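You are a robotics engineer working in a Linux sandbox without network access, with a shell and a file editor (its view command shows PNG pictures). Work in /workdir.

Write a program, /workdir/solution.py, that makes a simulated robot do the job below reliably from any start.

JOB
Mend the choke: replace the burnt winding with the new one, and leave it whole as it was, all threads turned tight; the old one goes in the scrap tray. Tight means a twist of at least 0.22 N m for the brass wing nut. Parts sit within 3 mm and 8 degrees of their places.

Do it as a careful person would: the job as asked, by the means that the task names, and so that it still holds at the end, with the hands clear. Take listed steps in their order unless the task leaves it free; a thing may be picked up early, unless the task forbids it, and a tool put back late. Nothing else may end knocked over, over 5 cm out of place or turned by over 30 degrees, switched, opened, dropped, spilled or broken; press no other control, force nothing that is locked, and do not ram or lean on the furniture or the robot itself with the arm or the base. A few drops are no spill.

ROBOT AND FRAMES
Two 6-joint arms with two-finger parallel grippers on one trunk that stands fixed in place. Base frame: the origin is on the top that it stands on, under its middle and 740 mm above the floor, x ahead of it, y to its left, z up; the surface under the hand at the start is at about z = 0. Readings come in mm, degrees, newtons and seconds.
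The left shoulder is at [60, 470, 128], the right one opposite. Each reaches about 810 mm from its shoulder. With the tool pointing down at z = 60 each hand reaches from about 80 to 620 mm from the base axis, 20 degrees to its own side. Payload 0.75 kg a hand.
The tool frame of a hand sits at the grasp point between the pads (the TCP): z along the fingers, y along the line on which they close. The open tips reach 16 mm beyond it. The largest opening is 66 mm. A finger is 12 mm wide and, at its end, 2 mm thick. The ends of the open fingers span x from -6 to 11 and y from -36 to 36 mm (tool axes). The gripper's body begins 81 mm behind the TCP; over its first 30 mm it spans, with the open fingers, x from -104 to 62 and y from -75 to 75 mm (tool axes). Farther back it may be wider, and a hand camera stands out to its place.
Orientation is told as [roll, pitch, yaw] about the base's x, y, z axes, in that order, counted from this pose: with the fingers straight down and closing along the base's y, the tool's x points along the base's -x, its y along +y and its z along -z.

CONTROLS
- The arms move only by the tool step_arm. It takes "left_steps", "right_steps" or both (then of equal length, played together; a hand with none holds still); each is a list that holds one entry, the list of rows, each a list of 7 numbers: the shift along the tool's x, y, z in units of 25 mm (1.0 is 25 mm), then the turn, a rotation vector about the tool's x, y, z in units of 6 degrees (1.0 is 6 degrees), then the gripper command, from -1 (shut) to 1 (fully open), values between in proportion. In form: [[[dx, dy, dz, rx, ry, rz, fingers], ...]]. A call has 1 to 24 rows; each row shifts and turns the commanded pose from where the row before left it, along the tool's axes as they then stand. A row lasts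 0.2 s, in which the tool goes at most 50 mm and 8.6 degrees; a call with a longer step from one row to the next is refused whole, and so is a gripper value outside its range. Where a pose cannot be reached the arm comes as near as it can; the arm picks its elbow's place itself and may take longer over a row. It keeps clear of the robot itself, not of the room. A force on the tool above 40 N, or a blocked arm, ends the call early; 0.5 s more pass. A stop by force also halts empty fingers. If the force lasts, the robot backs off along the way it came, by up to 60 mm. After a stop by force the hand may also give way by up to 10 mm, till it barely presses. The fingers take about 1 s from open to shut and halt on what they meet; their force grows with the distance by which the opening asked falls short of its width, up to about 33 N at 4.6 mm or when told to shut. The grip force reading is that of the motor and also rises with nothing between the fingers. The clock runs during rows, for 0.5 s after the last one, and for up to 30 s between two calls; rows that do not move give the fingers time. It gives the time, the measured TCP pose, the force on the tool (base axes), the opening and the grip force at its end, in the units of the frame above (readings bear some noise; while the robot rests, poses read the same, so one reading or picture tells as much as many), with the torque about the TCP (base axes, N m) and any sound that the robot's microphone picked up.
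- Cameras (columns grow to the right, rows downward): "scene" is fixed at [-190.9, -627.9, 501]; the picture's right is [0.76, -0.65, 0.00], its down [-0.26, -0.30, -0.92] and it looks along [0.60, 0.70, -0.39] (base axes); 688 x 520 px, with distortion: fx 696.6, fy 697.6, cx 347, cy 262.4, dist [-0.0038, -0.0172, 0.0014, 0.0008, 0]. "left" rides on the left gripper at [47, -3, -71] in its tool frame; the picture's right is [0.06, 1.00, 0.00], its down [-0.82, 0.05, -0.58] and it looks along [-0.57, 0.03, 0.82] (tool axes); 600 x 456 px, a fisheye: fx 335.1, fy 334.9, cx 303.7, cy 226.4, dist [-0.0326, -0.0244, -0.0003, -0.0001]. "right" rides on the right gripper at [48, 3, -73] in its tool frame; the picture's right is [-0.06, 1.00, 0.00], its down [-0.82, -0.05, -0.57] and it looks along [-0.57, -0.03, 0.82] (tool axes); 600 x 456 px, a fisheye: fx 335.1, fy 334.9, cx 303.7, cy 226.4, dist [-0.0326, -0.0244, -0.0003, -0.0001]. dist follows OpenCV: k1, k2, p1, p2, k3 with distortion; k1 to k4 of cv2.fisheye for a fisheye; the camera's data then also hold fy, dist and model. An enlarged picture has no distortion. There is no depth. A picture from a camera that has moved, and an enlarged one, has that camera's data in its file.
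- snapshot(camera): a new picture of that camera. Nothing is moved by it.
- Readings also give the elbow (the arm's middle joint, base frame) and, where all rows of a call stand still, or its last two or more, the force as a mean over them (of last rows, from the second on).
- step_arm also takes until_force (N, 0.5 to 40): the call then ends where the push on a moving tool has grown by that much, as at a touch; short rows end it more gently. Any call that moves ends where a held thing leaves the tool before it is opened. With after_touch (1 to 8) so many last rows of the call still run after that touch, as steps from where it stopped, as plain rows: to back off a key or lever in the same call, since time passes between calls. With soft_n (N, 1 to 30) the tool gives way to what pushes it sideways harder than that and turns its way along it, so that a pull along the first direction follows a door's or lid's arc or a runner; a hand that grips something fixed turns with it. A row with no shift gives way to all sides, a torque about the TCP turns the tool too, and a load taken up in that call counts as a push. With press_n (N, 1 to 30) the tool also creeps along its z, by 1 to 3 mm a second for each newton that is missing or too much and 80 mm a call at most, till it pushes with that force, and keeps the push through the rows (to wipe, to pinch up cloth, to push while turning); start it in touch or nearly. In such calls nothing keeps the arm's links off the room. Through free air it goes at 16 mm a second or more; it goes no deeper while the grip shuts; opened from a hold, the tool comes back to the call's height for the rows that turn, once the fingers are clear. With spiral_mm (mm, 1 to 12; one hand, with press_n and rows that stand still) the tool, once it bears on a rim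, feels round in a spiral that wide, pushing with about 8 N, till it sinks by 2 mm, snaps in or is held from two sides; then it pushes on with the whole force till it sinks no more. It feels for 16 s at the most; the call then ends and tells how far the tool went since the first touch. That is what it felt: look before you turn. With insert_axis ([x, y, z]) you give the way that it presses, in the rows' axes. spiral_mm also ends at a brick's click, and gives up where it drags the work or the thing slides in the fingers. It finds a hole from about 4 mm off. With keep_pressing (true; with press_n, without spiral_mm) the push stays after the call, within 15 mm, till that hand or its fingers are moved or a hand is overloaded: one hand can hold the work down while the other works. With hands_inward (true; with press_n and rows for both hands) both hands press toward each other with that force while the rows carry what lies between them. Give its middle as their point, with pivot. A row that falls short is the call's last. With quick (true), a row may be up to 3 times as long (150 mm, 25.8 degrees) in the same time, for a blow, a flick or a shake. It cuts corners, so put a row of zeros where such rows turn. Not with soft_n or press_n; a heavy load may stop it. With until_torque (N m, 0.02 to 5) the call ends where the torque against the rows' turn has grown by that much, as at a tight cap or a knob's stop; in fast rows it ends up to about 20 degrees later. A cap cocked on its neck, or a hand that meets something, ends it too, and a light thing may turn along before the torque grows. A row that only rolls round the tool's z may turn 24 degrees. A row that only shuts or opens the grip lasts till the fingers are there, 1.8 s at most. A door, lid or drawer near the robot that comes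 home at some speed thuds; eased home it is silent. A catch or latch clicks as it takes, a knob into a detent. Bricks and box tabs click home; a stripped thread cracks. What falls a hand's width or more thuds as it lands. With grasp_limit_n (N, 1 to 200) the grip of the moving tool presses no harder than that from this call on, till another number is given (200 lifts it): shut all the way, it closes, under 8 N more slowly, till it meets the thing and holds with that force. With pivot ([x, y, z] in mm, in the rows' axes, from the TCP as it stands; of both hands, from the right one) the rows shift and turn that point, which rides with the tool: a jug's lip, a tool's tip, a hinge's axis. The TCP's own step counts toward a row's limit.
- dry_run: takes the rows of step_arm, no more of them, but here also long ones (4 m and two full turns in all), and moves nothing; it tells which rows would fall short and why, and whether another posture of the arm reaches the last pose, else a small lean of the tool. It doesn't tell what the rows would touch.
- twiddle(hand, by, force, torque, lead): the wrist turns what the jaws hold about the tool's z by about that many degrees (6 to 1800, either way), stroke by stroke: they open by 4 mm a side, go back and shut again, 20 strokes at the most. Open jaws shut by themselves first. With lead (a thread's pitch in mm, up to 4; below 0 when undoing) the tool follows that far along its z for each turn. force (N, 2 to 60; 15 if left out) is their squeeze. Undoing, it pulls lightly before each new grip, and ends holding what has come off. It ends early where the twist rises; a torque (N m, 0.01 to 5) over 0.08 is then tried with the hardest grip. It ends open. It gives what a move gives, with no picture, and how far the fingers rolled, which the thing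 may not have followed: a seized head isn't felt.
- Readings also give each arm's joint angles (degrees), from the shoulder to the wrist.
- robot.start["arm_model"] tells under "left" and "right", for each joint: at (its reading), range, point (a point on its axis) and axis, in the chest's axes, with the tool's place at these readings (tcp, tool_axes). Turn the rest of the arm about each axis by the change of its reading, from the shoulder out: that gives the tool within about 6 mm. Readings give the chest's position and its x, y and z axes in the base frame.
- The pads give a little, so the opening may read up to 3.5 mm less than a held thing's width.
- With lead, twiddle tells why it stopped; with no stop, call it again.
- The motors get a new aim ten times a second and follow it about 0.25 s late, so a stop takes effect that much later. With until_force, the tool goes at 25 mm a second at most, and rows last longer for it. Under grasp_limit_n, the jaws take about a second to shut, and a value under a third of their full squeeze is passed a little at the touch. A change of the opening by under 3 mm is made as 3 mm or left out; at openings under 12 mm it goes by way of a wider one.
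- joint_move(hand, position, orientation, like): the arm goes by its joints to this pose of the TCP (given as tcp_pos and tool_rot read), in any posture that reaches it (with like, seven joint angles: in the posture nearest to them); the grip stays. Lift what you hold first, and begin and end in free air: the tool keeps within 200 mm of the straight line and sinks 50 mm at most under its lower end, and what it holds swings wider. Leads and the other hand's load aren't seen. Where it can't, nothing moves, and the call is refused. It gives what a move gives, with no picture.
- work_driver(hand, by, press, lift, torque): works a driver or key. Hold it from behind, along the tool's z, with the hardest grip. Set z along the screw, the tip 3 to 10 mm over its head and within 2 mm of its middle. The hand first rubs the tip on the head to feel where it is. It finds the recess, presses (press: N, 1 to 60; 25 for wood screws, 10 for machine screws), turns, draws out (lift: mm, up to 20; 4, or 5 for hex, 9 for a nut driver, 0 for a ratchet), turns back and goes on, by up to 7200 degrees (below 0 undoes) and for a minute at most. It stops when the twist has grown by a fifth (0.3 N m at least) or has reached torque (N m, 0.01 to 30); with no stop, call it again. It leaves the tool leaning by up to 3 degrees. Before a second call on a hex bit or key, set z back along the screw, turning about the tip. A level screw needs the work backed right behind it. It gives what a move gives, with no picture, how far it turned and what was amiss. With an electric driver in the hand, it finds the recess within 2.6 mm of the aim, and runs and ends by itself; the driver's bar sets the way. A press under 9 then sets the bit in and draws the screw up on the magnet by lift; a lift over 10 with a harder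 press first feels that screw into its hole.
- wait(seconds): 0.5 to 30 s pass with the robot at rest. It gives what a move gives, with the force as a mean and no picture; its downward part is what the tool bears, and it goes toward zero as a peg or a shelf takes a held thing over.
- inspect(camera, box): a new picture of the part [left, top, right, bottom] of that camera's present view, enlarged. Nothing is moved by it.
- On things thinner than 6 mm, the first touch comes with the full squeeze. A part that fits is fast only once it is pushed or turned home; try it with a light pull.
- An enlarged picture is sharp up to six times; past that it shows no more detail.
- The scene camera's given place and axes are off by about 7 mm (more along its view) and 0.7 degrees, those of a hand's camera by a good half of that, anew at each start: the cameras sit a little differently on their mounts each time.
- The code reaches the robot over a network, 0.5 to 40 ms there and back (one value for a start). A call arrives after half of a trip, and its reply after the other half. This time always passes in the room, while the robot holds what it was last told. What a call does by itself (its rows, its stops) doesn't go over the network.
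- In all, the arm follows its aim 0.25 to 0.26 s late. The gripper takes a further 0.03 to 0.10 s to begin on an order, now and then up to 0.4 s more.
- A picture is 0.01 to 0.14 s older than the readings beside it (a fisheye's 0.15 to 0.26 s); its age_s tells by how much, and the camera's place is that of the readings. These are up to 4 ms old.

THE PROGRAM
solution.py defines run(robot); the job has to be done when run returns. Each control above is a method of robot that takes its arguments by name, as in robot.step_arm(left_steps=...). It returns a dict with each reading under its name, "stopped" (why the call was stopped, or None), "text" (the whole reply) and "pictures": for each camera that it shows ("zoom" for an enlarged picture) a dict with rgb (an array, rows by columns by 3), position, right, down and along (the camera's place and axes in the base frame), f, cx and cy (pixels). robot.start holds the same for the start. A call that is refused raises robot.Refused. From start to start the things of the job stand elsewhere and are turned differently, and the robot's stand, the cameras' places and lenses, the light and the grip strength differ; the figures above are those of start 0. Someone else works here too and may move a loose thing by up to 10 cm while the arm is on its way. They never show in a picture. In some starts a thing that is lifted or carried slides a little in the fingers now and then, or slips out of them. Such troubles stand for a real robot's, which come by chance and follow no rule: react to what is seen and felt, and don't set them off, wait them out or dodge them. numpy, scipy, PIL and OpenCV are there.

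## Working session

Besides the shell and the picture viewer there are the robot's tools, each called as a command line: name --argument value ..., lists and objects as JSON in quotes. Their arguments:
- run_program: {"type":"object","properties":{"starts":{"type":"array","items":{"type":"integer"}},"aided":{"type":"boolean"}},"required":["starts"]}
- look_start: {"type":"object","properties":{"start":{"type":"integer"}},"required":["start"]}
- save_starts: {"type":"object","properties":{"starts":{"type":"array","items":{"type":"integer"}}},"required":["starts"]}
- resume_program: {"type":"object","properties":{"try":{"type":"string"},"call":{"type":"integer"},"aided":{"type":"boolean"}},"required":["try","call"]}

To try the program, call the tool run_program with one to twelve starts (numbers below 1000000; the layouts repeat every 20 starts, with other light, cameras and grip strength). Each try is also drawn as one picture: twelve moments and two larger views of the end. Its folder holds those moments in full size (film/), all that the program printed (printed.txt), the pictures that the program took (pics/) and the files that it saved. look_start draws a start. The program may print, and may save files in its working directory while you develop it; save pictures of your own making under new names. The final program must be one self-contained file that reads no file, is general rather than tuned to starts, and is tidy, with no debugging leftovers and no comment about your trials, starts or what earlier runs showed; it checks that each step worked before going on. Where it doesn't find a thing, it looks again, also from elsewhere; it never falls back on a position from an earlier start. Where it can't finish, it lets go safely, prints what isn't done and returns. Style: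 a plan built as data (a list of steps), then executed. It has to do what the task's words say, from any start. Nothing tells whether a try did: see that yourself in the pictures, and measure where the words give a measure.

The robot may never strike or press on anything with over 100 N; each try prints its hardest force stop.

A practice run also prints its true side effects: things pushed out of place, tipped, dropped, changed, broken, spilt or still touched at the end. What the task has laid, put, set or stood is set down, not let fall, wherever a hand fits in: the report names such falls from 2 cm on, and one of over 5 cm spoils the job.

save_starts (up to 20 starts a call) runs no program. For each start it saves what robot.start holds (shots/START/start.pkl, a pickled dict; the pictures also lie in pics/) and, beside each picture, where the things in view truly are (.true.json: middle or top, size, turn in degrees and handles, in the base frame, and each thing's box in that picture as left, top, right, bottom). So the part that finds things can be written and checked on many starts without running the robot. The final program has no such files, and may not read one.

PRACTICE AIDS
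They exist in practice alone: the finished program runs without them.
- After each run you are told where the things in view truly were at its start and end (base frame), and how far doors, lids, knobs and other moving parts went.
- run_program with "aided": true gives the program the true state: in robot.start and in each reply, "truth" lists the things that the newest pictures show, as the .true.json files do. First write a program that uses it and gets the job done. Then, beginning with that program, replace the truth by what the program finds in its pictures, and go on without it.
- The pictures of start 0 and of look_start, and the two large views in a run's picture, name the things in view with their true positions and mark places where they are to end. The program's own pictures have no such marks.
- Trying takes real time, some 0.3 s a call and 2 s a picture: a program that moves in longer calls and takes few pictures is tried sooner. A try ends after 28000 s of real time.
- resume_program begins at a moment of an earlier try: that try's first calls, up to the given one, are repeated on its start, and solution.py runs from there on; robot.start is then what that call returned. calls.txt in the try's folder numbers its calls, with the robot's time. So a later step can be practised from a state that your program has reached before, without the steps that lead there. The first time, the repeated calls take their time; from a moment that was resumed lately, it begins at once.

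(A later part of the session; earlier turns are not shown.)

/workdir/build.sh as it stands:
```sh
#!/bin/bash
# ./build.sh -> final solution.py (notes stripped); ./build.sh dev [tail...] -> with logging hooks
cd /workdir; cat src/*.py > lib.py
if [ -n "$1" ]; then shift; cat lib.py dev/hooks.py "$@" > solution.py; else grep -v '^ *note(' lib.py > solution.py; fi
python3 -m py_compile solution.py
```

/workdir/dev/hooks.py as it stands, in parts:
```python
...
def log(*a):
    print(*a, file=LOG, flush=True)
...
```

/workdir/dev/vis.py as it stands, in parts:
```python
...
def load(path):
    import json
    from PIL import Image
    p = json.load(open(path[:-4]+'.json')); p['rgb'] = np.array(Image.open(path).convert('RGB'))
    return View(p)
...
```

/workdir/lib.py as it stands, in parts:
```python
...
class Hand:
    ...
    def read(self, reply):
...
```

run_program --starts '[100,101,102,103,104,105,106,107,108,109,110,111]' --aided false

```text
start 100: the program ran to its end; ended at 1359 s after 914 calls; force stops 0; side effects: none; picture: runs/026_start100/film.png
truly, at the start (base frame, mm): winding middle [320.0, 72.0, 49.0], turned -90.0 degrees; winding middle [477.0, 78.0, 23.0], turned -111.0 degrees; winding middle [320.0, -32.0, 49.0], turned -90.0 degrees; laminated iron yoke middle [320.0, 20.0, 85.0], turned -90.0 degrees; clamp bar middle [320.0, 20.0, 101.0], turned -90.0 degrees; white insulating bush middle [320.0, 106.0, 109.0], turned -90.0 degrees; white insulating bush middle [320.0, -66.0, 109.0], turned -90.0 degrees; brass wing nut middle [320.0, 106.0, 124.0], turned -90.0 degrees; brass wing nut middle [320.0, -66.0, 124.0], turned -90.0 degrees; burnt winding middle [320.0, 20.0, 49.0], turned -90.0 degrees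; scrap tray top [380.0, -250.0, 4.0], turned -90.0 degrees; choke core middle [320.0, 20.0, 64.0], turned -90.0 degrees; scrap tray middle [380.0, -250.0, 16.0], turned -90.0 degrees
truly, at the end (base frame, mm): winding middle [320.0, 71.0, 49.0], turned -90.0 degrees; winding middle [320.0, 19.0, 49.0], turned -90.0 degrees; winding middle [319.0, -33.0, 49.0], turned -90.0 degrees; laminated iron yoke middle [319.0, 20.0, 85.0], turned -90.0 degrees; clamp bar middle [319.0, 19.0, 100.0], turned -90.0 degrees; white insulating bush middle [320.0, 105.0, 109.0], turned -91.0 degrees; white insulating bush middle [319.0, -67.0, 109.0], turned -91.0 degrees; brass wing nut middle [320.0, 105.0, 124.0], turned -156.0 degrees; brass wing nut middle [319.0, -67.0, 124.0], turned -162.0 degrees; burnt winding middle [380.0, -250.0, 27.0], turned -90.0 degrees; scrap tray top [380.0, -250.0, 4.0], turned -90.0 degrees; scrap tray middle [380.0, -250.0, 16.0], turned -90.0 degrees; choke core middle [319.0, 19.0, 64.0], turned -90.0 degrees
The choke is mended.

start 101: the program ran to its end; ended at 1511 s after 973 calls; force stops 0; side effects: none; picture: runs/026_start101/film.png
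truly, at the start (base frame, mm): winding middle [370.0, 122.0, 49.0], turned -90.0 degrees; winding middle [518.0, 341.0, 23.0], turned 123.0 degrees; winding middle [370.0, 18.0, 49.0], turned -90.0 degrees; laminated iron yoke middle [370.0, 70.0, 85.0], turned -90.0 degrees; clamp bar middle [370.0, 70.0, 101.0], turned -90.0 degrees; white insulating bush middle [370.0, 156.0, 109.0], turned -90.0 degrees; white insulating bush middle [370.0, -16.0, 109.0], turned -90.0 degrees; brass wing nut middle [370.0, 156.0, 124.0], turned -90.0 degrees; brass wing nut middle [370.0, -16.0, 124.0], turned -90.0 degrees; burnt winding middle [370.0, 70.0, 49.0], turned -90.0 degrees; scrap tray top [430.0, -200.0, 4.0], turned -90.0 degrees; choke core middle [370.0, 70.0, 64.0], turned -90.0 degrees; scrap tray middle [430.0, -200.0, 16.0], turned -90.0 degrees
truly, at the end (base frame, mm): winding middle [369.0, 122.0, 49.0], turned -90.0 degrees; winding middle [368.0, 70.0, 49.0], turned 90.0 degrees; winding middle [368.0, 18.0, 49.0], turned -90.0 degrees; laminated iron yoke middle [368.0, 70.0, 85.0], turned -90.0 degrees; clamp bar middle [368.0, 69.0, 100.0], turned -91.0 degrees; white insulating bush middle [369.0, 155.0, 109.0], turned -90.0 degrees; white insulating bush middle [368.0, -17.0, 109.0], turned -91.0 degrees; brass wing nut middle [369.0, 156.0, 124.0], turned -138.0 degrees; brass wing nut middle [368.0, -16.0, 124.0], turned 54.0 degrees; burnt winding middle [430.0, -200.0, 27.0], turned -90.0 degrees; scrap tray top [430.0, -200.0, 4.0], turned -90.0 degrees; scrap tray middle [430.0, -200.0, 16.0], turned -90.0 degrees; choke core middle [368.0, 70.0, 64.0], turned -90.0 degrees; cream pole wedge middle [404.0, -735.0, 34.0], turned 2.0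 degrees
The choke is mended.

start 102: the program ran to its end; ended at 1515 s after 973 calls; force stops 0; side effects: none; picture: runs/026_start102/film.png
truly, at the start (base frame, mm): winding middle [370.0, 122.0, 49.0], turned -90.0 degrees; winding middle [230.0, 178.0, 23.0], turned -112.0 degrees; winding middle [370.0, 18.0, 49.0], turned -90.0 degrees; laminated iron yoke middle [370.0, 70.0, 85.0], turned -90.0 degrees; clamp bar middle [370.0, 70.0, 101.0], turned -90.0 degrees; white insulating bush middle [370.0, 156.0, 109.0], turned -90.0 degrees; white insulating bush middle [370.0, -16.0, 109.0], turned -90.0 degrees; brass wing nut middle [370.0, 156.0, 124.0], turned -90.0 degrees; brass wing nut middle [370.0, -16.0, 124.0], turned -90.0 degrees; burnt winding middle [370.0, 70.0, 49.0], turned -90.0 degrees; scrap tray top [430.0, -200.0, 4.0], turned -90.0 degrees; scrap tray middle [430.0, -200.0, 16.0], turned -90.0 degrees; choke core middle [370.0, 70.0, 64.0], turned -90.0 degrees
truly, at the end (base frame, mm): winding middle [370.0, 123.0, 49.0], turned -90.0 degrees; winding middle [371.0, 70.0, 49.0], turned -90.0 degrees; winding middle [371.0, 19.0, 49.0], turned -90.0 degrees; laminated iron yoke middle [371.0, 70.0, 85.0], turned -90.0 degrees; clamp bar middle [371.0, 70.0, 100.0], turned -90.0 degrees; white insulating bush middle [370.0, 156.0, 109.0], turned -90.0 degrees; white insulating bush middle [370.0, -16.0, 109.0], turned -90.0 degrees; brass wing nut middle [370.0, 157.0, 124.0], turned 155.0 degrees; brass wing nut middle [371.0, -15.0, 124.0], turned -117.0 degrees; burnt winding middle [429.0, -202.0, 27.0], turned -90.0 degrees; scrap tray top [430.0, -200.0, 4.0], turned -90.0 degrees; scrap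 tray middle [430.0, -200.0, 16.0], turned -90.0 degrees; choke core middle [370.0, 71.0, 64.0], turned -90.0 degrees; cream pole wedge middle [404.0, -735.0, 34.0], turned 2.0 degrees
The choke is mended.

start 103: the program ran to its end; ended at 1463 s after 971 calls; force stops 0; side effects: none; picture: runs/026_start103/film.png
truly, at the start (base frame, mm): winding middle [370.0, 122.0, 49.0], turned -90.0 degrees; winding middle [472.0, 128.0, 23.0], turned 161.0 degrees; winding middle [370.0, 18.0, 49.0], turned -90.0 degrees; laminated iron yoke middle [370.0, 70.0, 85.0], turned -90.0 degrees; clamp bar middle [370.0, 70.0, 101.0], turned -90.0 degrees; white insulating bush middle [370.0, 156.0, 109.0], turned -90.0 degrees; white insulating bush middle [370.0, -16.0, 109.0], turned -90.0 degrees; brass wing nut middle [370.0, 156.0, 124.0], turned -90.0 degrees; brass wing nut middle [370.0, -16.0, 124.0], turned -90.0 degrees; burnt winding middle [370.0, 70.0, 49.0], turned -90.0 degrees; scrap tray top [430.0, -200.0, 4.0], turned -90.0 degrees; choke core middle [370.0, 70.0, 64.0], turned -90.0 degrees; scrap tray middle [430.0, -200.0, 16.0], turned -90.0 degrees
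truly, at the end (base frame, mm): winding middle [366.0, 121.0, 49.0], turned -90.0 degrees; winding middle [367.0, 69.0, 49.0], turned 90.0 degrees; winding middle [366.0, 17.0, 49.0], turned -90.0 degrees; laminated iron yoke middle [367.0, 69.0, 85.0], turned -90.0 degrees; clamp bar middle [366.0, 69.0, 100.0], turned -90.0 degrees; white insulating bush middle [366.0, 155.0, 109.0], turned -89.0 degrees; white insulating bush middle [367.0, -16.0, 109.0], turned -90.0 degrees; brass wing nut middle [366.0, 155.0, 124.0], turned -140.0 degrees; brass wing nut middle [366.0, -17.0, 124.0], turned -119.0 degrees; burnt winding middle [429.0, -199.0, 27.0], turned -90.0 degrees; scrap tray top [430.0, -200.0, 4.0], turned -90.0 degrees; scrap tray middle [430.0, -200.0, 16.0], turned -90.0 degrees; choke core middle [366.0, 69.0, 64.0], turned -90.0 degrees; cream pole wedge middle [404.0, -735.0, 34.0], turned 2.0 degrees
The choke is mended.

start 104: the program ran to its end; ended at 1370 s after 887 calls; force stops 0; side effects: none; picture: runs/026_start104/film.png
truly, at the start (base frame, mm): winding middle [370.0, 122.0, 49.0], turned -90.0 degrees; winding middle [477.0, 216.0, 23.0], turned -171.0 degrees; winding middle [370.0, 18.0, 49.0], turned -90.0 degrees; laminated iron yoke middle [370.0, 70.0, 85.0], turned -90.0 degrees; clamp bar middle [370.0, 70.0, 101.0], turned -90.0 degrees; white insulating bush middle [370.0, 156.0, 109.0], turned -90.0 degrees; white insulating bush middle [370.0, -16.0, 109.0], turned -90.0 degrees; brass wing nut middle [370.0, 156.0, 124.0], turned -90.0 degrees; brass wing nut middle [370.0, -16.0, 124.0], turned -90.0 degrees; burnt winding middle [370.0, 70.0, 49.0], turned -90.0 degrees; scrap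 tray top [430.0, -200.0, 4.0], turned -90.0 degrees; choke core middle [370.0, 70.0, 64.0], turned -90.0 degrees; scrap tray middle [430.0, -200.0, 16.0], turned -90.0 degrees
truly, at the end (base frame, mm): winding middle [369.0, 122.0, 49.0], turned -90.0 degrees; winding middle [370.0, 69.0, 49.0], turned -90.0 degrees; winding middle [369.0, 18.0, 49.0], turned -90.0 degrees; laminated iron yoke middle [370.0, 69.0, 85.0], turned -90.0 degrees; clamp bar middle [369.0, 69.0, 100.0], turned -90.0 degrees; white insulating bush middle [369.0, 156.0, 109.0], turned -90.0 degrees; white insulating bush middle [370.0, -16.0, 109.0], turned -91.0 degrees; brass wing nut middle [369.0, 156.0, 124.0], turned -135.0 degrees; brass wing nut middle [369.0, -16.0, 124.0], turned 0.0 degrees; burnt winding middle [430.0, -208.0, 27.0], turned -90.0 degrees; scrap tray top [430.0, -200.0, 4.0], turned -90.0 degrees; scrap tray middle [430.0, -200.0, 16.0], turned -90.0 degrees; choke core middle [369.0, 70.0, 64.0], turned -90.0 degrees; cream pole wedge middle [404.0, -735.0, 34.0], turned 2.0 degrees
The choke is mended.

start 105: the program ran to its end; ended at 1389 s after 908 calls; force stops 0; side effects: none; picture: runs/026_start105/film.png
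truly, at the start (base frame, mm): winding middle [270.0, 72.0, 49.0], turned -90.0 degrees; winding middle [412.0, 149.0, 23.0], turned -174.0 degrees; winding middle [270.0, -32.0, 49.0], turned -90.0 degrees; laminated iron yoke middle [270.0, 20.0, 85.0], turned -90.0 degrees; clamp bar middle [270.0, 20.0, 101.0], turned -90.0 degrees; white insulating bush middle [270.0, 106.0, 109.0], turned -90.0 degrees; white insulating bush middle [270.0, -66.0, 109.0], turned -90.0 degrees; brass wing nut middle [270.0, 106.0, 124.0], turned -90.0 degrees; brass wing nut middle [270.0, -66.0, 124.0], turned -90.0 degrees; burnt winding middle [270.0, 20.0, 49.0], turned -90.0 degrees; scrap tray top [330.0, -250.0, 4.0], turned -90.0 degrees; scrap tray middle [330.0, -250.0, 16.0], turned -90.0 degrees; choke core middle [270.0, 20.0, 64.0], turned -90.0 degrees
truly, at the end (base frame, mm): winding middle [270.0, 72.0, 49.0], turned -90.0 degrees; winding middle [270.0, 20.0, 49.0], turned -90.0 degrees; winding middle [269.0, -32.0, 49.0], turned -90.0 degrees; laminated iron yoke middle [270.0, 20.0, 85.0], turned -90.0 degrees; clamp bar middle [270.0, 20.0, 100.0], turned -90.0 degrees; white insulating bush middle [270.0, 105.0, 109.0], turned -91.0 degrees; white insulating bush middle [270.0, -66.0, 109.0], turned -64.0 degrees; brass wing nut middle [270.0, 106.0, 124.0], turned 164.0 degrees; brass wing nut middle [269.0, -66.0, 124.0], turned -117.0 degrees; burnt winding middle [331.0, -249.0, 27.0], turned -90.0 degrees; scrap tray top [330.0, -250.0, 4.0], turned -90.0 degrees; scrap tray middle [330.0, -250.0, 16.0], turned -90.0 degrees; choke core middle [270.0, 20.0, 64.0], turned -90.0 degrees
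The choke is mended.

start 106: the program ran to its end; ended at 1607 s after 1054 calls; force stops 0; side effects: none; picture: runs/026_start106/film.png
truly, at the start (base frame, mm): winding middle [370.0, 122.0, 49.0], turned -90.0 degrees; winding middle [495.0, 266.0, 23.0], turned -100.0 degrees; winding middle [370.0, 18.0, 49.0], turned -90.0 degrees; laminated iron yoke middle [370.0, 70.0, 85.0], turned -90.0 degrees; clamp bar middle [370.0, 70.0, 101.0], turned -90.0 degrees; white insulating bush middle [370.0, 156.0, 109.0], turned -90.0 degrees; white insulating bush middle [370.0, -16.0, 109.0], turned -90.0 degrees; brass wing nut middle [370.0, 156.0, 124.0], turned -90.0 degrees; brass wing nut middle [370.0, -16.0, 124.0], turned -90.0 degrees; burnt winding middle [370.0, 70.0, 49.0], turned -90.0 degrees; scrap tray top [430.0, -200.0, 4.0], turned -90.0 degrees; choke core middle [370.0, 70.0, 64.0], turned -90.0 degrees; scrap tray middle [430.0, -200.0, 16.0], turned -90.0 degrees
truly, at the end (base frame, mm): winding middle [369.0, 122.0, 49.0], turned -90.0 degrees; winding middle [368.0, 70.0, 49.0], turned -90.0 degrees; winding middle [369.0, 18.0, 49.0], turned -90.0 degrees; laminated iron yoke middle [369.0, 70.0, 85.0], turned -90.0 degrees; clamp bar middle [369.0, 70.0, 100.0], turned -90.0 degrees; white insulating bush middle [369.0, 155.0, 109.0], turned -90.0 degrees; white insulating bush middle [370.0, -16.0, 109.0], turned -90.0 degrees; brass wing nut middle [368.0, 156.0, 124.0], turned 160.0 degrees; brass wing nut middle [369.0, -16.0, 124.0], turned 61.0 degrees; burnt winding middle [431.0, -202.0, 27.0], turned -90.0 degrees; scrap tray top [430.0, -200.0, 4.0], turned -90.0 degrees; scrap tray middle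 [430.0, -200.0, 16.0], turned -90.0 degrees; choke core middle [369.0, 70.0, 64.0], turned -90.0 degrees; cream pole wedge middle [404.0, -735.0, 34.0], turned 2.0 degrees
The choke is mended.

start 107: the program ran to its end; ended at 1428 s after 938 calls; force stops 0; side effects: none; picture: runs/026_start107/film.png
truly, at the start (base frame, mm): winding middle [370.0, 122.0, 49.0], turned -90.0 degrees; winding middle [411.0, 247.0, 23.0], turned -162.0 degrees; winding middle [370.0, 18.0, 49.0], turned -90.0 degrees; laminated iron yoke middle [370.0, 70.0, 85.0], turned -90.0 degrees; clamp bar middle [370.0, 70.0, 101.0], turned -90.0 degrees; white insulating bush middle [370.0, 156.0, 109.0], turned -90.0 degrees; white insulating bush middle [370.0, -16.0, 109.0], turned -90.0 degrees; brass wing nut middle [370.0, 156.0, 124.0], turned -90.0 degrees; brass wing nut middle [370.0, -16.0, 124.0], turned -90.0 degrees; burnt winding middle [370.0, 70.0, 49.0], turned -90.0 degrees; scrap tray top [430.0, -200.0, 4.0], turned -90.0 degrees; choke core middle [370.0, 70.0, 64.0], turned -90.0 degrees; scrap tray middle [430.0, -200.0, 16.0], turned -90.0 degrees
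truly, at the end (base frame, mm): winding middle [371.0, 122.0, 49.0], turned -90.0 degrees; winding middle [370.0, 69.0, 49.0], turned -90.0 degrees; winding middle [370.0, 18.0, 49.0], turned -90.0 degrees; laminated iron yoke middle [370.0, 70.0, 85.0], turned -90.0 degrees; clamp bar middle [370.0, 70.0, 100.0], turned -91.0 degrees; white insulating bush middle [371.0, 155.0, 109.0], turned -93.0 degrees; white insulating bush middle [370.0, -16.0, 109.0], turned -90.0 degrees; brass wing nut middle [371.0, 156.0, 124.0], turned -135.0 degrees; brass wing nut middle [370.0, -16.0, 124.0], turned -120.0 degrees; burnt winding middle [431.0, -200.0, 27.0], turned -90.0 degrees; scrap tray top [430.0, -200.0, 4.0], turned -90.0 degrees; scrap tray middle [430.0, -200.0, 16.0], turned -90.0 degrees; choke core middle [370.0, 70.0, 64.0], turned -90.0 degrees; cream pole wedge middle [404.0, -735.0, 34.0], turned 2.0 degrees
The choke is mended.

start 108: the program ran to its end; ended at 1350 s after 887 calls; force stops 0; side effects: none; picture: runs/026_start108/film.png
truly, at the start (base frame, mm): winding middle [370.0, 122.0, 49.0], turned -90.0 degrees; winding middle [488.0, 147.0, 23.0], turned 10.0 degrees; winding middle [370.0, 18.0, 49.0], turned -90.0 degrees; laminated iron yoke middle [370.0, 70.0, 85.0], turned -90.0 degrees; clamp bar middle [370.0, 70.0, 101.0], turned -90.0 degrees; white insulating bush middle [370.0, 156.0, 109.0], turned -90.0 degrees; white insulating bush middle [370.0, -16.0, 109.0], turned -90.0 degrees; brass wing nut middle [370.0, 156.0, 124.0], turned -90.0 degrees; brass wing nut middle [370.0, -16.0, 124.0], turned -90.0 degrees; burnt winding middle [370.0, 70.0, 49.0], turned -90.0 degrees; scrap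 tray top [430.0, -200.0, 4.0], turned -90.0 degrees; choke core middle [370.0, 70.0, 64.0], turned -90.0 degrees; scrap tray middle [430.0, -200.0, 16.0], turned -90.0 degrees
truly, at the end (base frame, mm): winding middle [369.0, 122.0, 49.0], turned -90.0 degrees; winding middle [369.0, 70.0, 49.0], turned -90.0 degrees; winding middle [370.0, 18.0, 49.0], turned -90.0 degrees; laminated iron yoke middle [369.0, 70.0, 85.0], turned -90.0 degrees; clamp bar middle [369.0, 70.0, 100.0], turned -89.0 degrees; white insulating bush middle [368.0, 156.0, 109.0], turned -90.0 degrees; white insulating bush middle [370.0, -16.0, 109.0], turned -92.0 degrees; brass wing nut middle [369.0, 156.0, 124.0], turned -137.0 degrees; brass wing nut middle [370.0, -16.0, 124.0], turned -166.0 degrees; burnt winding middle [429.0, -200.0, 27.0], turned -90.0 degrees; scrap tray top [430.0, -200.0, 4.0], turned -90.0 degrees; scrap tray middle [430.0, -200.0, 16.0], turned -90.0 degrees; choke core middle [369.0, 70.0, 64.0], turned -90.0 degrees; cream pole wedge middle [404.0, -735.0, 34.0], turned 2.0 degrees
The choke is mended.

start 109: the program ran to its end; ended at 1416 s after 930 calls; force stops 0; side effects: none; picture: runs/026_start109/film.png
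truly, at the start (base frame, mm): winding middle [370.0, 122.0, 49.0], turned -90.0 degrees; winding middle [510.0, 155.0, 23.0], turned 92.0 degrees; winding middle [370.0, 18.0, 49.0], turned -90.0 degrees; laminated iron yoke middle [370.0, 70.0, 85.0], turned -90.0 degrees; clamp bar middle [370.0, 70.0, 101.0], turned -90.0 degrees; white insulating bush middle [370.0, 156.0, 109.0], turned -90.0 degrees; white insulating bush middle [370.0, -16.0, 109.0], turned -90.0 degrees; brass wing nut middle [370.0, 156.0, 124.0], turned -90.0 degrees; brass wing nut middle [370.0, -16.0, 124.0], turned -90.0 degrees; burnt winding middle [370.0, 70.0, 49.0], turned -90.0 degrees; scrap tray top [430.0, -200.0, 4.0], turned -90.0 degrees; choke core middle [370.0, 70.0, 64.0], turned -90.0 degrees; scrap tray middle [430.0, -200.0, 16.0], turned -90.0 degrees
truly, at the end (base frame, mm): winding middle [370.0, 121.0, 49.0], turned -90.0 degrees; winding middle [370.0, 69.0, 49.0], turned 90.0 degrees; winding middle [370.0, 17.0, 49.0], turned -90.0 degrees; laminated iron yoke middle [370.0, 69.0, 85.0], turned -90.0 degrees; clamp bar middle [369.0, 69.0, 100.0], turned -90.0 degrees; white insulating bush middle [369.0, 155.0, 109.0], turned -89.0 degrees; white insulating bush middle [370.0, -17.0, 109.0], turned -90.0 degrees; brass wing nut middle [370.0, 155.0, 124.0], turned 154.0 degrees; brass wing nut middle [369.0, -17.0, 124.0], turned -136.0 degrees; burnt winding middle [430.0, -200.0, 27.0], turned -90.0 degrees; scrap tray top [430.0, -200.0, 4.0], turned -90.0 degrees; scrap tray middle [430.0, -200.0, 16.0], turned -90.0 degrees; choke core middle [370.0, 69.0, 64.0], turned -90.0 degrees; cream pole wedge middle [404.0, -735.0, 34.0], turned 2.0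 degrees
The choke is mended.

start 110: the program ran to its end; ended at 1471 s after 977 calls; force stops 0; side effects: none; picture: runs/026_start110/film.png
truly, at the start (base frame, mm): winding middle [320.0, 72.0, 49.0], turned -90.0 degrees; winding middle [508.0, 230.0, 23.0], turned -96.0 degrees; winding middle [320.0, -32.0, 49.0], turned -90.0 degrees; laminated iron yoke middle [320.0, 20.0, 85.0], turned -90.0 degrees; clamp bar middle [320.0, 20.0, 101.0], turned -90.0 degrees; white insulating bush middle [320.0, 106.0, 109.0], turned -90.0 degrees; white insulating bush middle [320.0, -66.0, 109.0], turned -90.0 degrees; brass wing nut middle [320.0, 106.0, 124.0], turned -90.0 degrees; brass wing nut middle [320.0, -66.0, 124.0], turned -90.0 degrees; burnt winding middle [320.0, 20.0, 49.0], turned -90.0 degrees; scrap tray top [380.0, -250.0, 4.0], turned -90.0 degrees; choke core middle [320.0, 20.0, 64.0], turned -90.0 degrees; scrap tray middle [380.0, -250.0, 16.0], turned -90.0 degrees
truly, at the end (base frame, mm): winding middle [320.0, 71.0, 49.0], turned -90.0 degrees; winding middle [320.0, 19.0, 49.0], turned -90.0 degrees; winding middle [320.0, -33.0, 49.0], turned -90.0 degrees; laminated iron yoke middle [320.0, 20.0, 85.0], turned -90.0 degrees; clamp bar middle [321.0, 19.0, 100.0], turned -90.0 degrees; white insulating bush middle [320.0, 105.0, 109.0], turned -90.0 degrees; white insulating bush middle [320.0, -67.0, 109.0], turned -90.0 degrees; brass wing nut middle [320.0, 105.0, 124.0], turned -135.0 degrees; brass wing nut middle [320.0, -67.0, 124.0], turned -156.0 degrees; burnt winding middle [379.0, -250.0, 27.0], turned -90.0 degrees; scrap tray top [380.0, -250.0, 4.0], turned -90.0 degrees; scrap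 tray middle [380.0, -250.0, 16.0], turned -90.0 degrees; choke core middle [320.0, 19.0, 64.0], turned -90.0 degrees
The choke is mended.

start 111: the program ran to its end; ended at 1455 s after 931 calls; force stops 0; side effects: none; picture: runs/026_start111/film.png
truly, at the start (base frame, mm): winding middle [370.0, 122.0, 49.0], turned -90.0 degrees; winding middle [284.0, 291.0, 23.0], turned 91.0 degrees; winding middle [370.0, 18.0, 49.0], turned -90.0 degrees; laminated iron yoke middle [370.0, 70.0, 85.0], turned -90.0 degrees; clamp bar middle [370.0, 70.0, 101.0], turned -90.0 degrees; white insulating bush middle [370.0, 156.0, 109.0], turned -90.0 degrees; white insulating bush middle [370.0, -16.0, 109.0], turned -90.0 degrees; brass wing nut middle [370.0, 156.0, 124.0], turned -90.0 degrees; brass wing nut middle [370.0, -16.0, 124.0], turned -90.0 degrees; burnt winding middle [370.0, 70.0, 49.0], turned -90.0 degrees; scrap tray top [430.0, -200.0, 4.0], turned -90.0 degrees; choke core middle [370.0, 70.0, 64.0], turned -90.0 degrees; scrap tray middle [430.0, -200.0, 16.0], turned -90.0 degrees
truly, at the end (base frame, mm): winding middle [369.0, 123.0, 49.0], turned -90.0 degrees; winding middle [369.0, 71.0, 49.0], turned 90.0 degrees; winding middle [369.0, 19.0, 49.0], turned -90.0 degrees; laminated iron yoke middle [369.0, 71.0, 85.0], turned -90.0 degrees; clamp bar middle [369.0, 71.0, 100.0], turned -90.0 degrees; white insulating bush middle [368.0, 157.0, 109.0], turned -90.0 degrees; white insulating bush middle [370.0, -16.0, 109.0], turned -90.0 degrees; brass wing nut middle [368.0, 157.0, 124.0], turned -138.0 degrees; brass wing nut middle [370.0, -15.0, 124.0], turned -136.0 degrees; burnt winding middle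 [430.0, -199.0, 27.0], turned -90.0 degrees; scrap tray top [430.0, -200.0, 4.0], turned -90.0 degrees; scrap tray middle [430.0, -200.0, 16.0], turned -90.0 degrees; choke core middle [369.0, 71.0, 64.0], turned -90.0 degrees; cream pole wedge middle [404.0, -735.0, 34.0], turned 2.0 degrees
The choke is mended.
```

View /workdir/runs/026_start103/film.png

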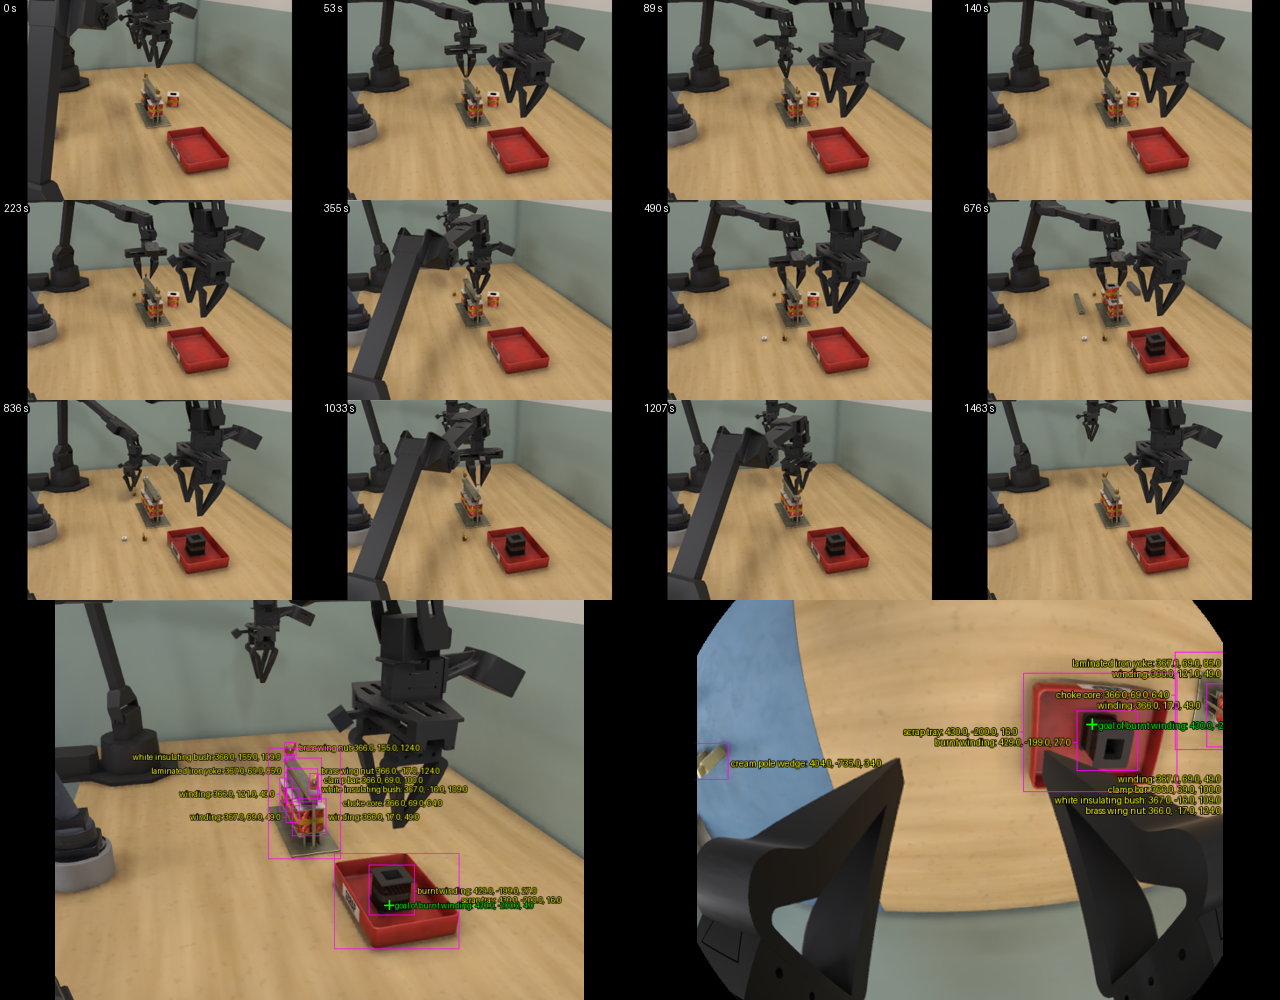

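```bash
cd /workdir; ls runs/026_start103 runs/026_start103/film; head -5 runs/026_start103/calls.txt; grep -il "left the tool\|thud" runs/026_*/calls.txt; grep -ih "stop" runs/026_start103/calls.txt | head -5; ls shots/3 shots/3/pics; python3 -c "
import json;d=json.load(open('shots/3/pics/000_left.true.json'));print(json.dumps(d)[:2500])"
```

```text
runs/026_start103:
calls.txt
film
film.png
pics
printed.txt
solution.py

runs/026_start103/film:
00_0s.png
01_53s.png
02_89s.png
03_140s.png
04_223s.png
05_355s.png
06_490s.png
07_676s.png
08_836s.png
09_1033s.png
10_1207s.png
11_1463s.png
1 0.1 s snapshot
2 0.1 s inspect
3 0.4 s snapshot
4 0.4 s inspect
5 0.7 s snapshot
shots/3:
pics
start.pkl

shots/3/pics:
000_left.json
000_left.png
000_left.true.json
000_right.json
000_right.png
000_right.true.json
000_scene.json
000_scene.png
000_scene.true.json
{"time_s": 0.0, "things": [{"name": "winding", "centre": [370.0, 122.0, 49.0], "size": [46.0, 48.0, 46.0], "yaw": -90.0, "tilt": 0, "foot_top_z": [26.0, 72.0], "box": [261, 131, 308, 175]}, {"name": "winding", "centre": [472.0, 128.0, 23.0], "size": [46.0, 48.0, 46.0], "yaw": 161.0, "tilt": 0, "foot_top_z": [0.0, 46.0], "box": [264, 197, 311, 252]}, {"name": "winding", "centre": [370.0, 18.0, 49.0], "size": [46.0, 48.0, 46.0], "yaw": -90.0, "tilt": 0, "foot_top_z": [26.0, 72.0], "box": [161, 129, 215, 162]}, {"name": "laminated iron yoke", "centre": [370.0, 70.0, 85.0], "size": [126.0, 24.0, 22.0], "yaw": -90.0, "tilt": 0, "foot_top_z": [74.0, 96.0], "box": [191, 157, 295, 175]}, {"name": "clamp bar", "centre": [370.0, 70.0, 101.0], "size": [192.0, 20.0, 9.0], "yaw": -90.0, "tilt": 0, "foot_top_z": [96.0, 105.0], "box": [191, 170, 331, 198]}, {"name": "white insulating bush", "centre": [370.0, 156.0, 109.0], "size": [16.0, 16.0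, 9.0], "yaw": -90.0, "tilt": 0, "foot_top_z": [105.0, 114.0], "box": [311, 180, 329, 194]}, {"name": "white insulating bush", "centre": [370.0, -16.0, 109.0], "size": [16.0, 16.0, 9.0], "yaw": -90.0, "tilt": 0, "foot_top_z": [105.0, 114.0]}, {"name": "brass wing nut", "centre": [370.0, 156.0, 124.0], "size": [34.0, 14.0, 20.0], "yaw": -90.0, "tilt": 0, "foot_top_z": [114.0, 134.0], "box": [302, 186, 341, 207]}, {"name": "brass wing nut", "centre": [370.0, -16.0, 124.0], "size": [34.0, 14.0, 20.0], "yaw": -90.0, "tilt": 0, "foot_top_z": [114.0, 134.0]}, {"name": "burnt winding", "centre": [370.0, 70.0, 49.0], "size": [46.0, 48.0, 46.0], "yaw": -90.0, "tilt": 0, "foot_top_z": [26.0, 72.0], "box": [209, 130, 260, 162]}, {"name": "scrap tray", "top": [430.0, -200.0, 4.0], "size": [160.0, 110.0], "yaw": -90.0}, {"name": "scrap tray", "centre": [430.0, -200.0, 16.0], "size": [170.0, 120.0, 32.0], "yaw": -90.0, "tilt": 0, "foot_top_z": [0.0, 32.0], "box": [18, 141, 118, 211]}, {"name": "choke core", "centre": [370.0, 70.0, 64.0], "size": [204.0, 84.0, 127.0], "yaw": -90.0, "tilt": 0, "foot_top_z": [0.0, 127.0], "box": [153, 104, 331, 206]}]}
```

```bash
cd /workdir; cat > dev/slide.py <<'E'
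import pickle,sys,re,glob,numpy as np
for f in sorted(sum([glob.glob('/workdir/runs/%s*'%a) for a in sys.argv[1:]],[])):
    C=pickle.load(open(f+'/calls.pkl','rb'))
    steps=[(int(m[2]),m[1]) for m in re.finditer(r'STEP (.*) call (\d+)',open(f+'/log.txt').read())]
    last=None; out=[]; first=None
    for i,(k,kw,r) in enumerate(C):
        for t in r.get('truth') or []:
            if t['name']=='choke core':
                p=(t['centre'][0],t['centre'][1],t['yaw'])
                if first is None: first=p
                if last and p!=last:
                    st=[s for n,s in steps if n<=i][-1]
                    out.append('%s:%d,%d%s'%(''.join(w[:3] if j==0 else w[0] for j,w in enumerate(st.split())),p[0]-first[0],p[1]-first[1],'' if p[2]==first[2] else ',%d°'%(p[2]-first[2])))
                last=p
    print(f[-11:],' '.join(out))
E
python3 dev/slide.py 024 025
```

```text
024_start32 searn:0,1 runrn:0,0 tigln:-1,0 tigln:-1,1
024_start50 undrn:0,-1 runln:0,0 runln:0,-1 runln:0,0 searn:0,-1 runrn:-1,-1
024_start52 runln:-1,0 runln:-1,1 runln:-1,1,1° runrn:-2,1,1° runrn:-1,1,1° runrn:-2,1,1° runrn:-1,1,1° runrn:-2,1,1° tigln:-2,1
024_start53 
024_start54 
024_start64 undrn:0,-1 runln:-1,-1
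024_start66 runrn:1,0 runrn:0,0 snurn:1,0
024_start67 undrn:0,-1 runln:-1,-1 runrn:-2,-1 runrn:-2,-2 snurn:-2,-2,-1° tigln:-2,-2 tigln:-2,-2,-1° tigrn:-2,-2 tigrn:-2,-2,-1°
024_start68 runln:-1,0,1° runln:-1,1,1° searn:-1,0,1° tigln:-1,1,1°
024_start69 undrn:0,-1 runln:-1,0 runrn:-1,-1 runrn:-1,0 runrn:0,0 snurn:0,-1 snurn:0,0 tigrn:0,-1 tigln:-1,-1
024_start70 tigrn:-1,0
024_start71 runln:-1,0 runrn:0,0 tigln:-1,0
025_start53 pary:0,-1,-1° sealn:0,-1 runrn:0,0 runrn:1,0
025_start75 runrn:-1,0 snurn:-1,-1 tigln:-1,0
025_start76 undrn:0,-1 runln:0,0 runrn:0,-1 snurn:0,0 tigln:-1,0
025_start77 undrn:0,-1 runln:0,0 runrn:-1,-1
025_start78 undrn:0,-1 runln:0,0 snurn:0,-1 snurn:0,0
025_start79 
025_start80 runln:0,-1 tigrn:1,-1
025_start81 snurn:0,-1 snurn:0,0 snurn:0,-1 tigln:0,0
025_start82 runln:-1,0 runln:-1,0,1° runrn:-2,0 snurn:-2,0,1° snurn:-2,-1 tigln:-2,0
025_start83 
025_start84 
025_start85 
```

```bash
cd /workdir; ./build.sh dev; cat > dev/trouble.sh <<'E'
#!/bin/bash
for d in /workdir/runs/$1_*; do echo "== ${d##*start}"; grep -E "AGAIN|left the tool|force on|Traceback|examined|^drag" $d/log.txt | sed 's/  */ /g; s/; the commanded.*//; s/ (the readings.*//' | cut -c1-130; done
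E
chmod +x dev/trouble.sh
```

```text
(no output)
```

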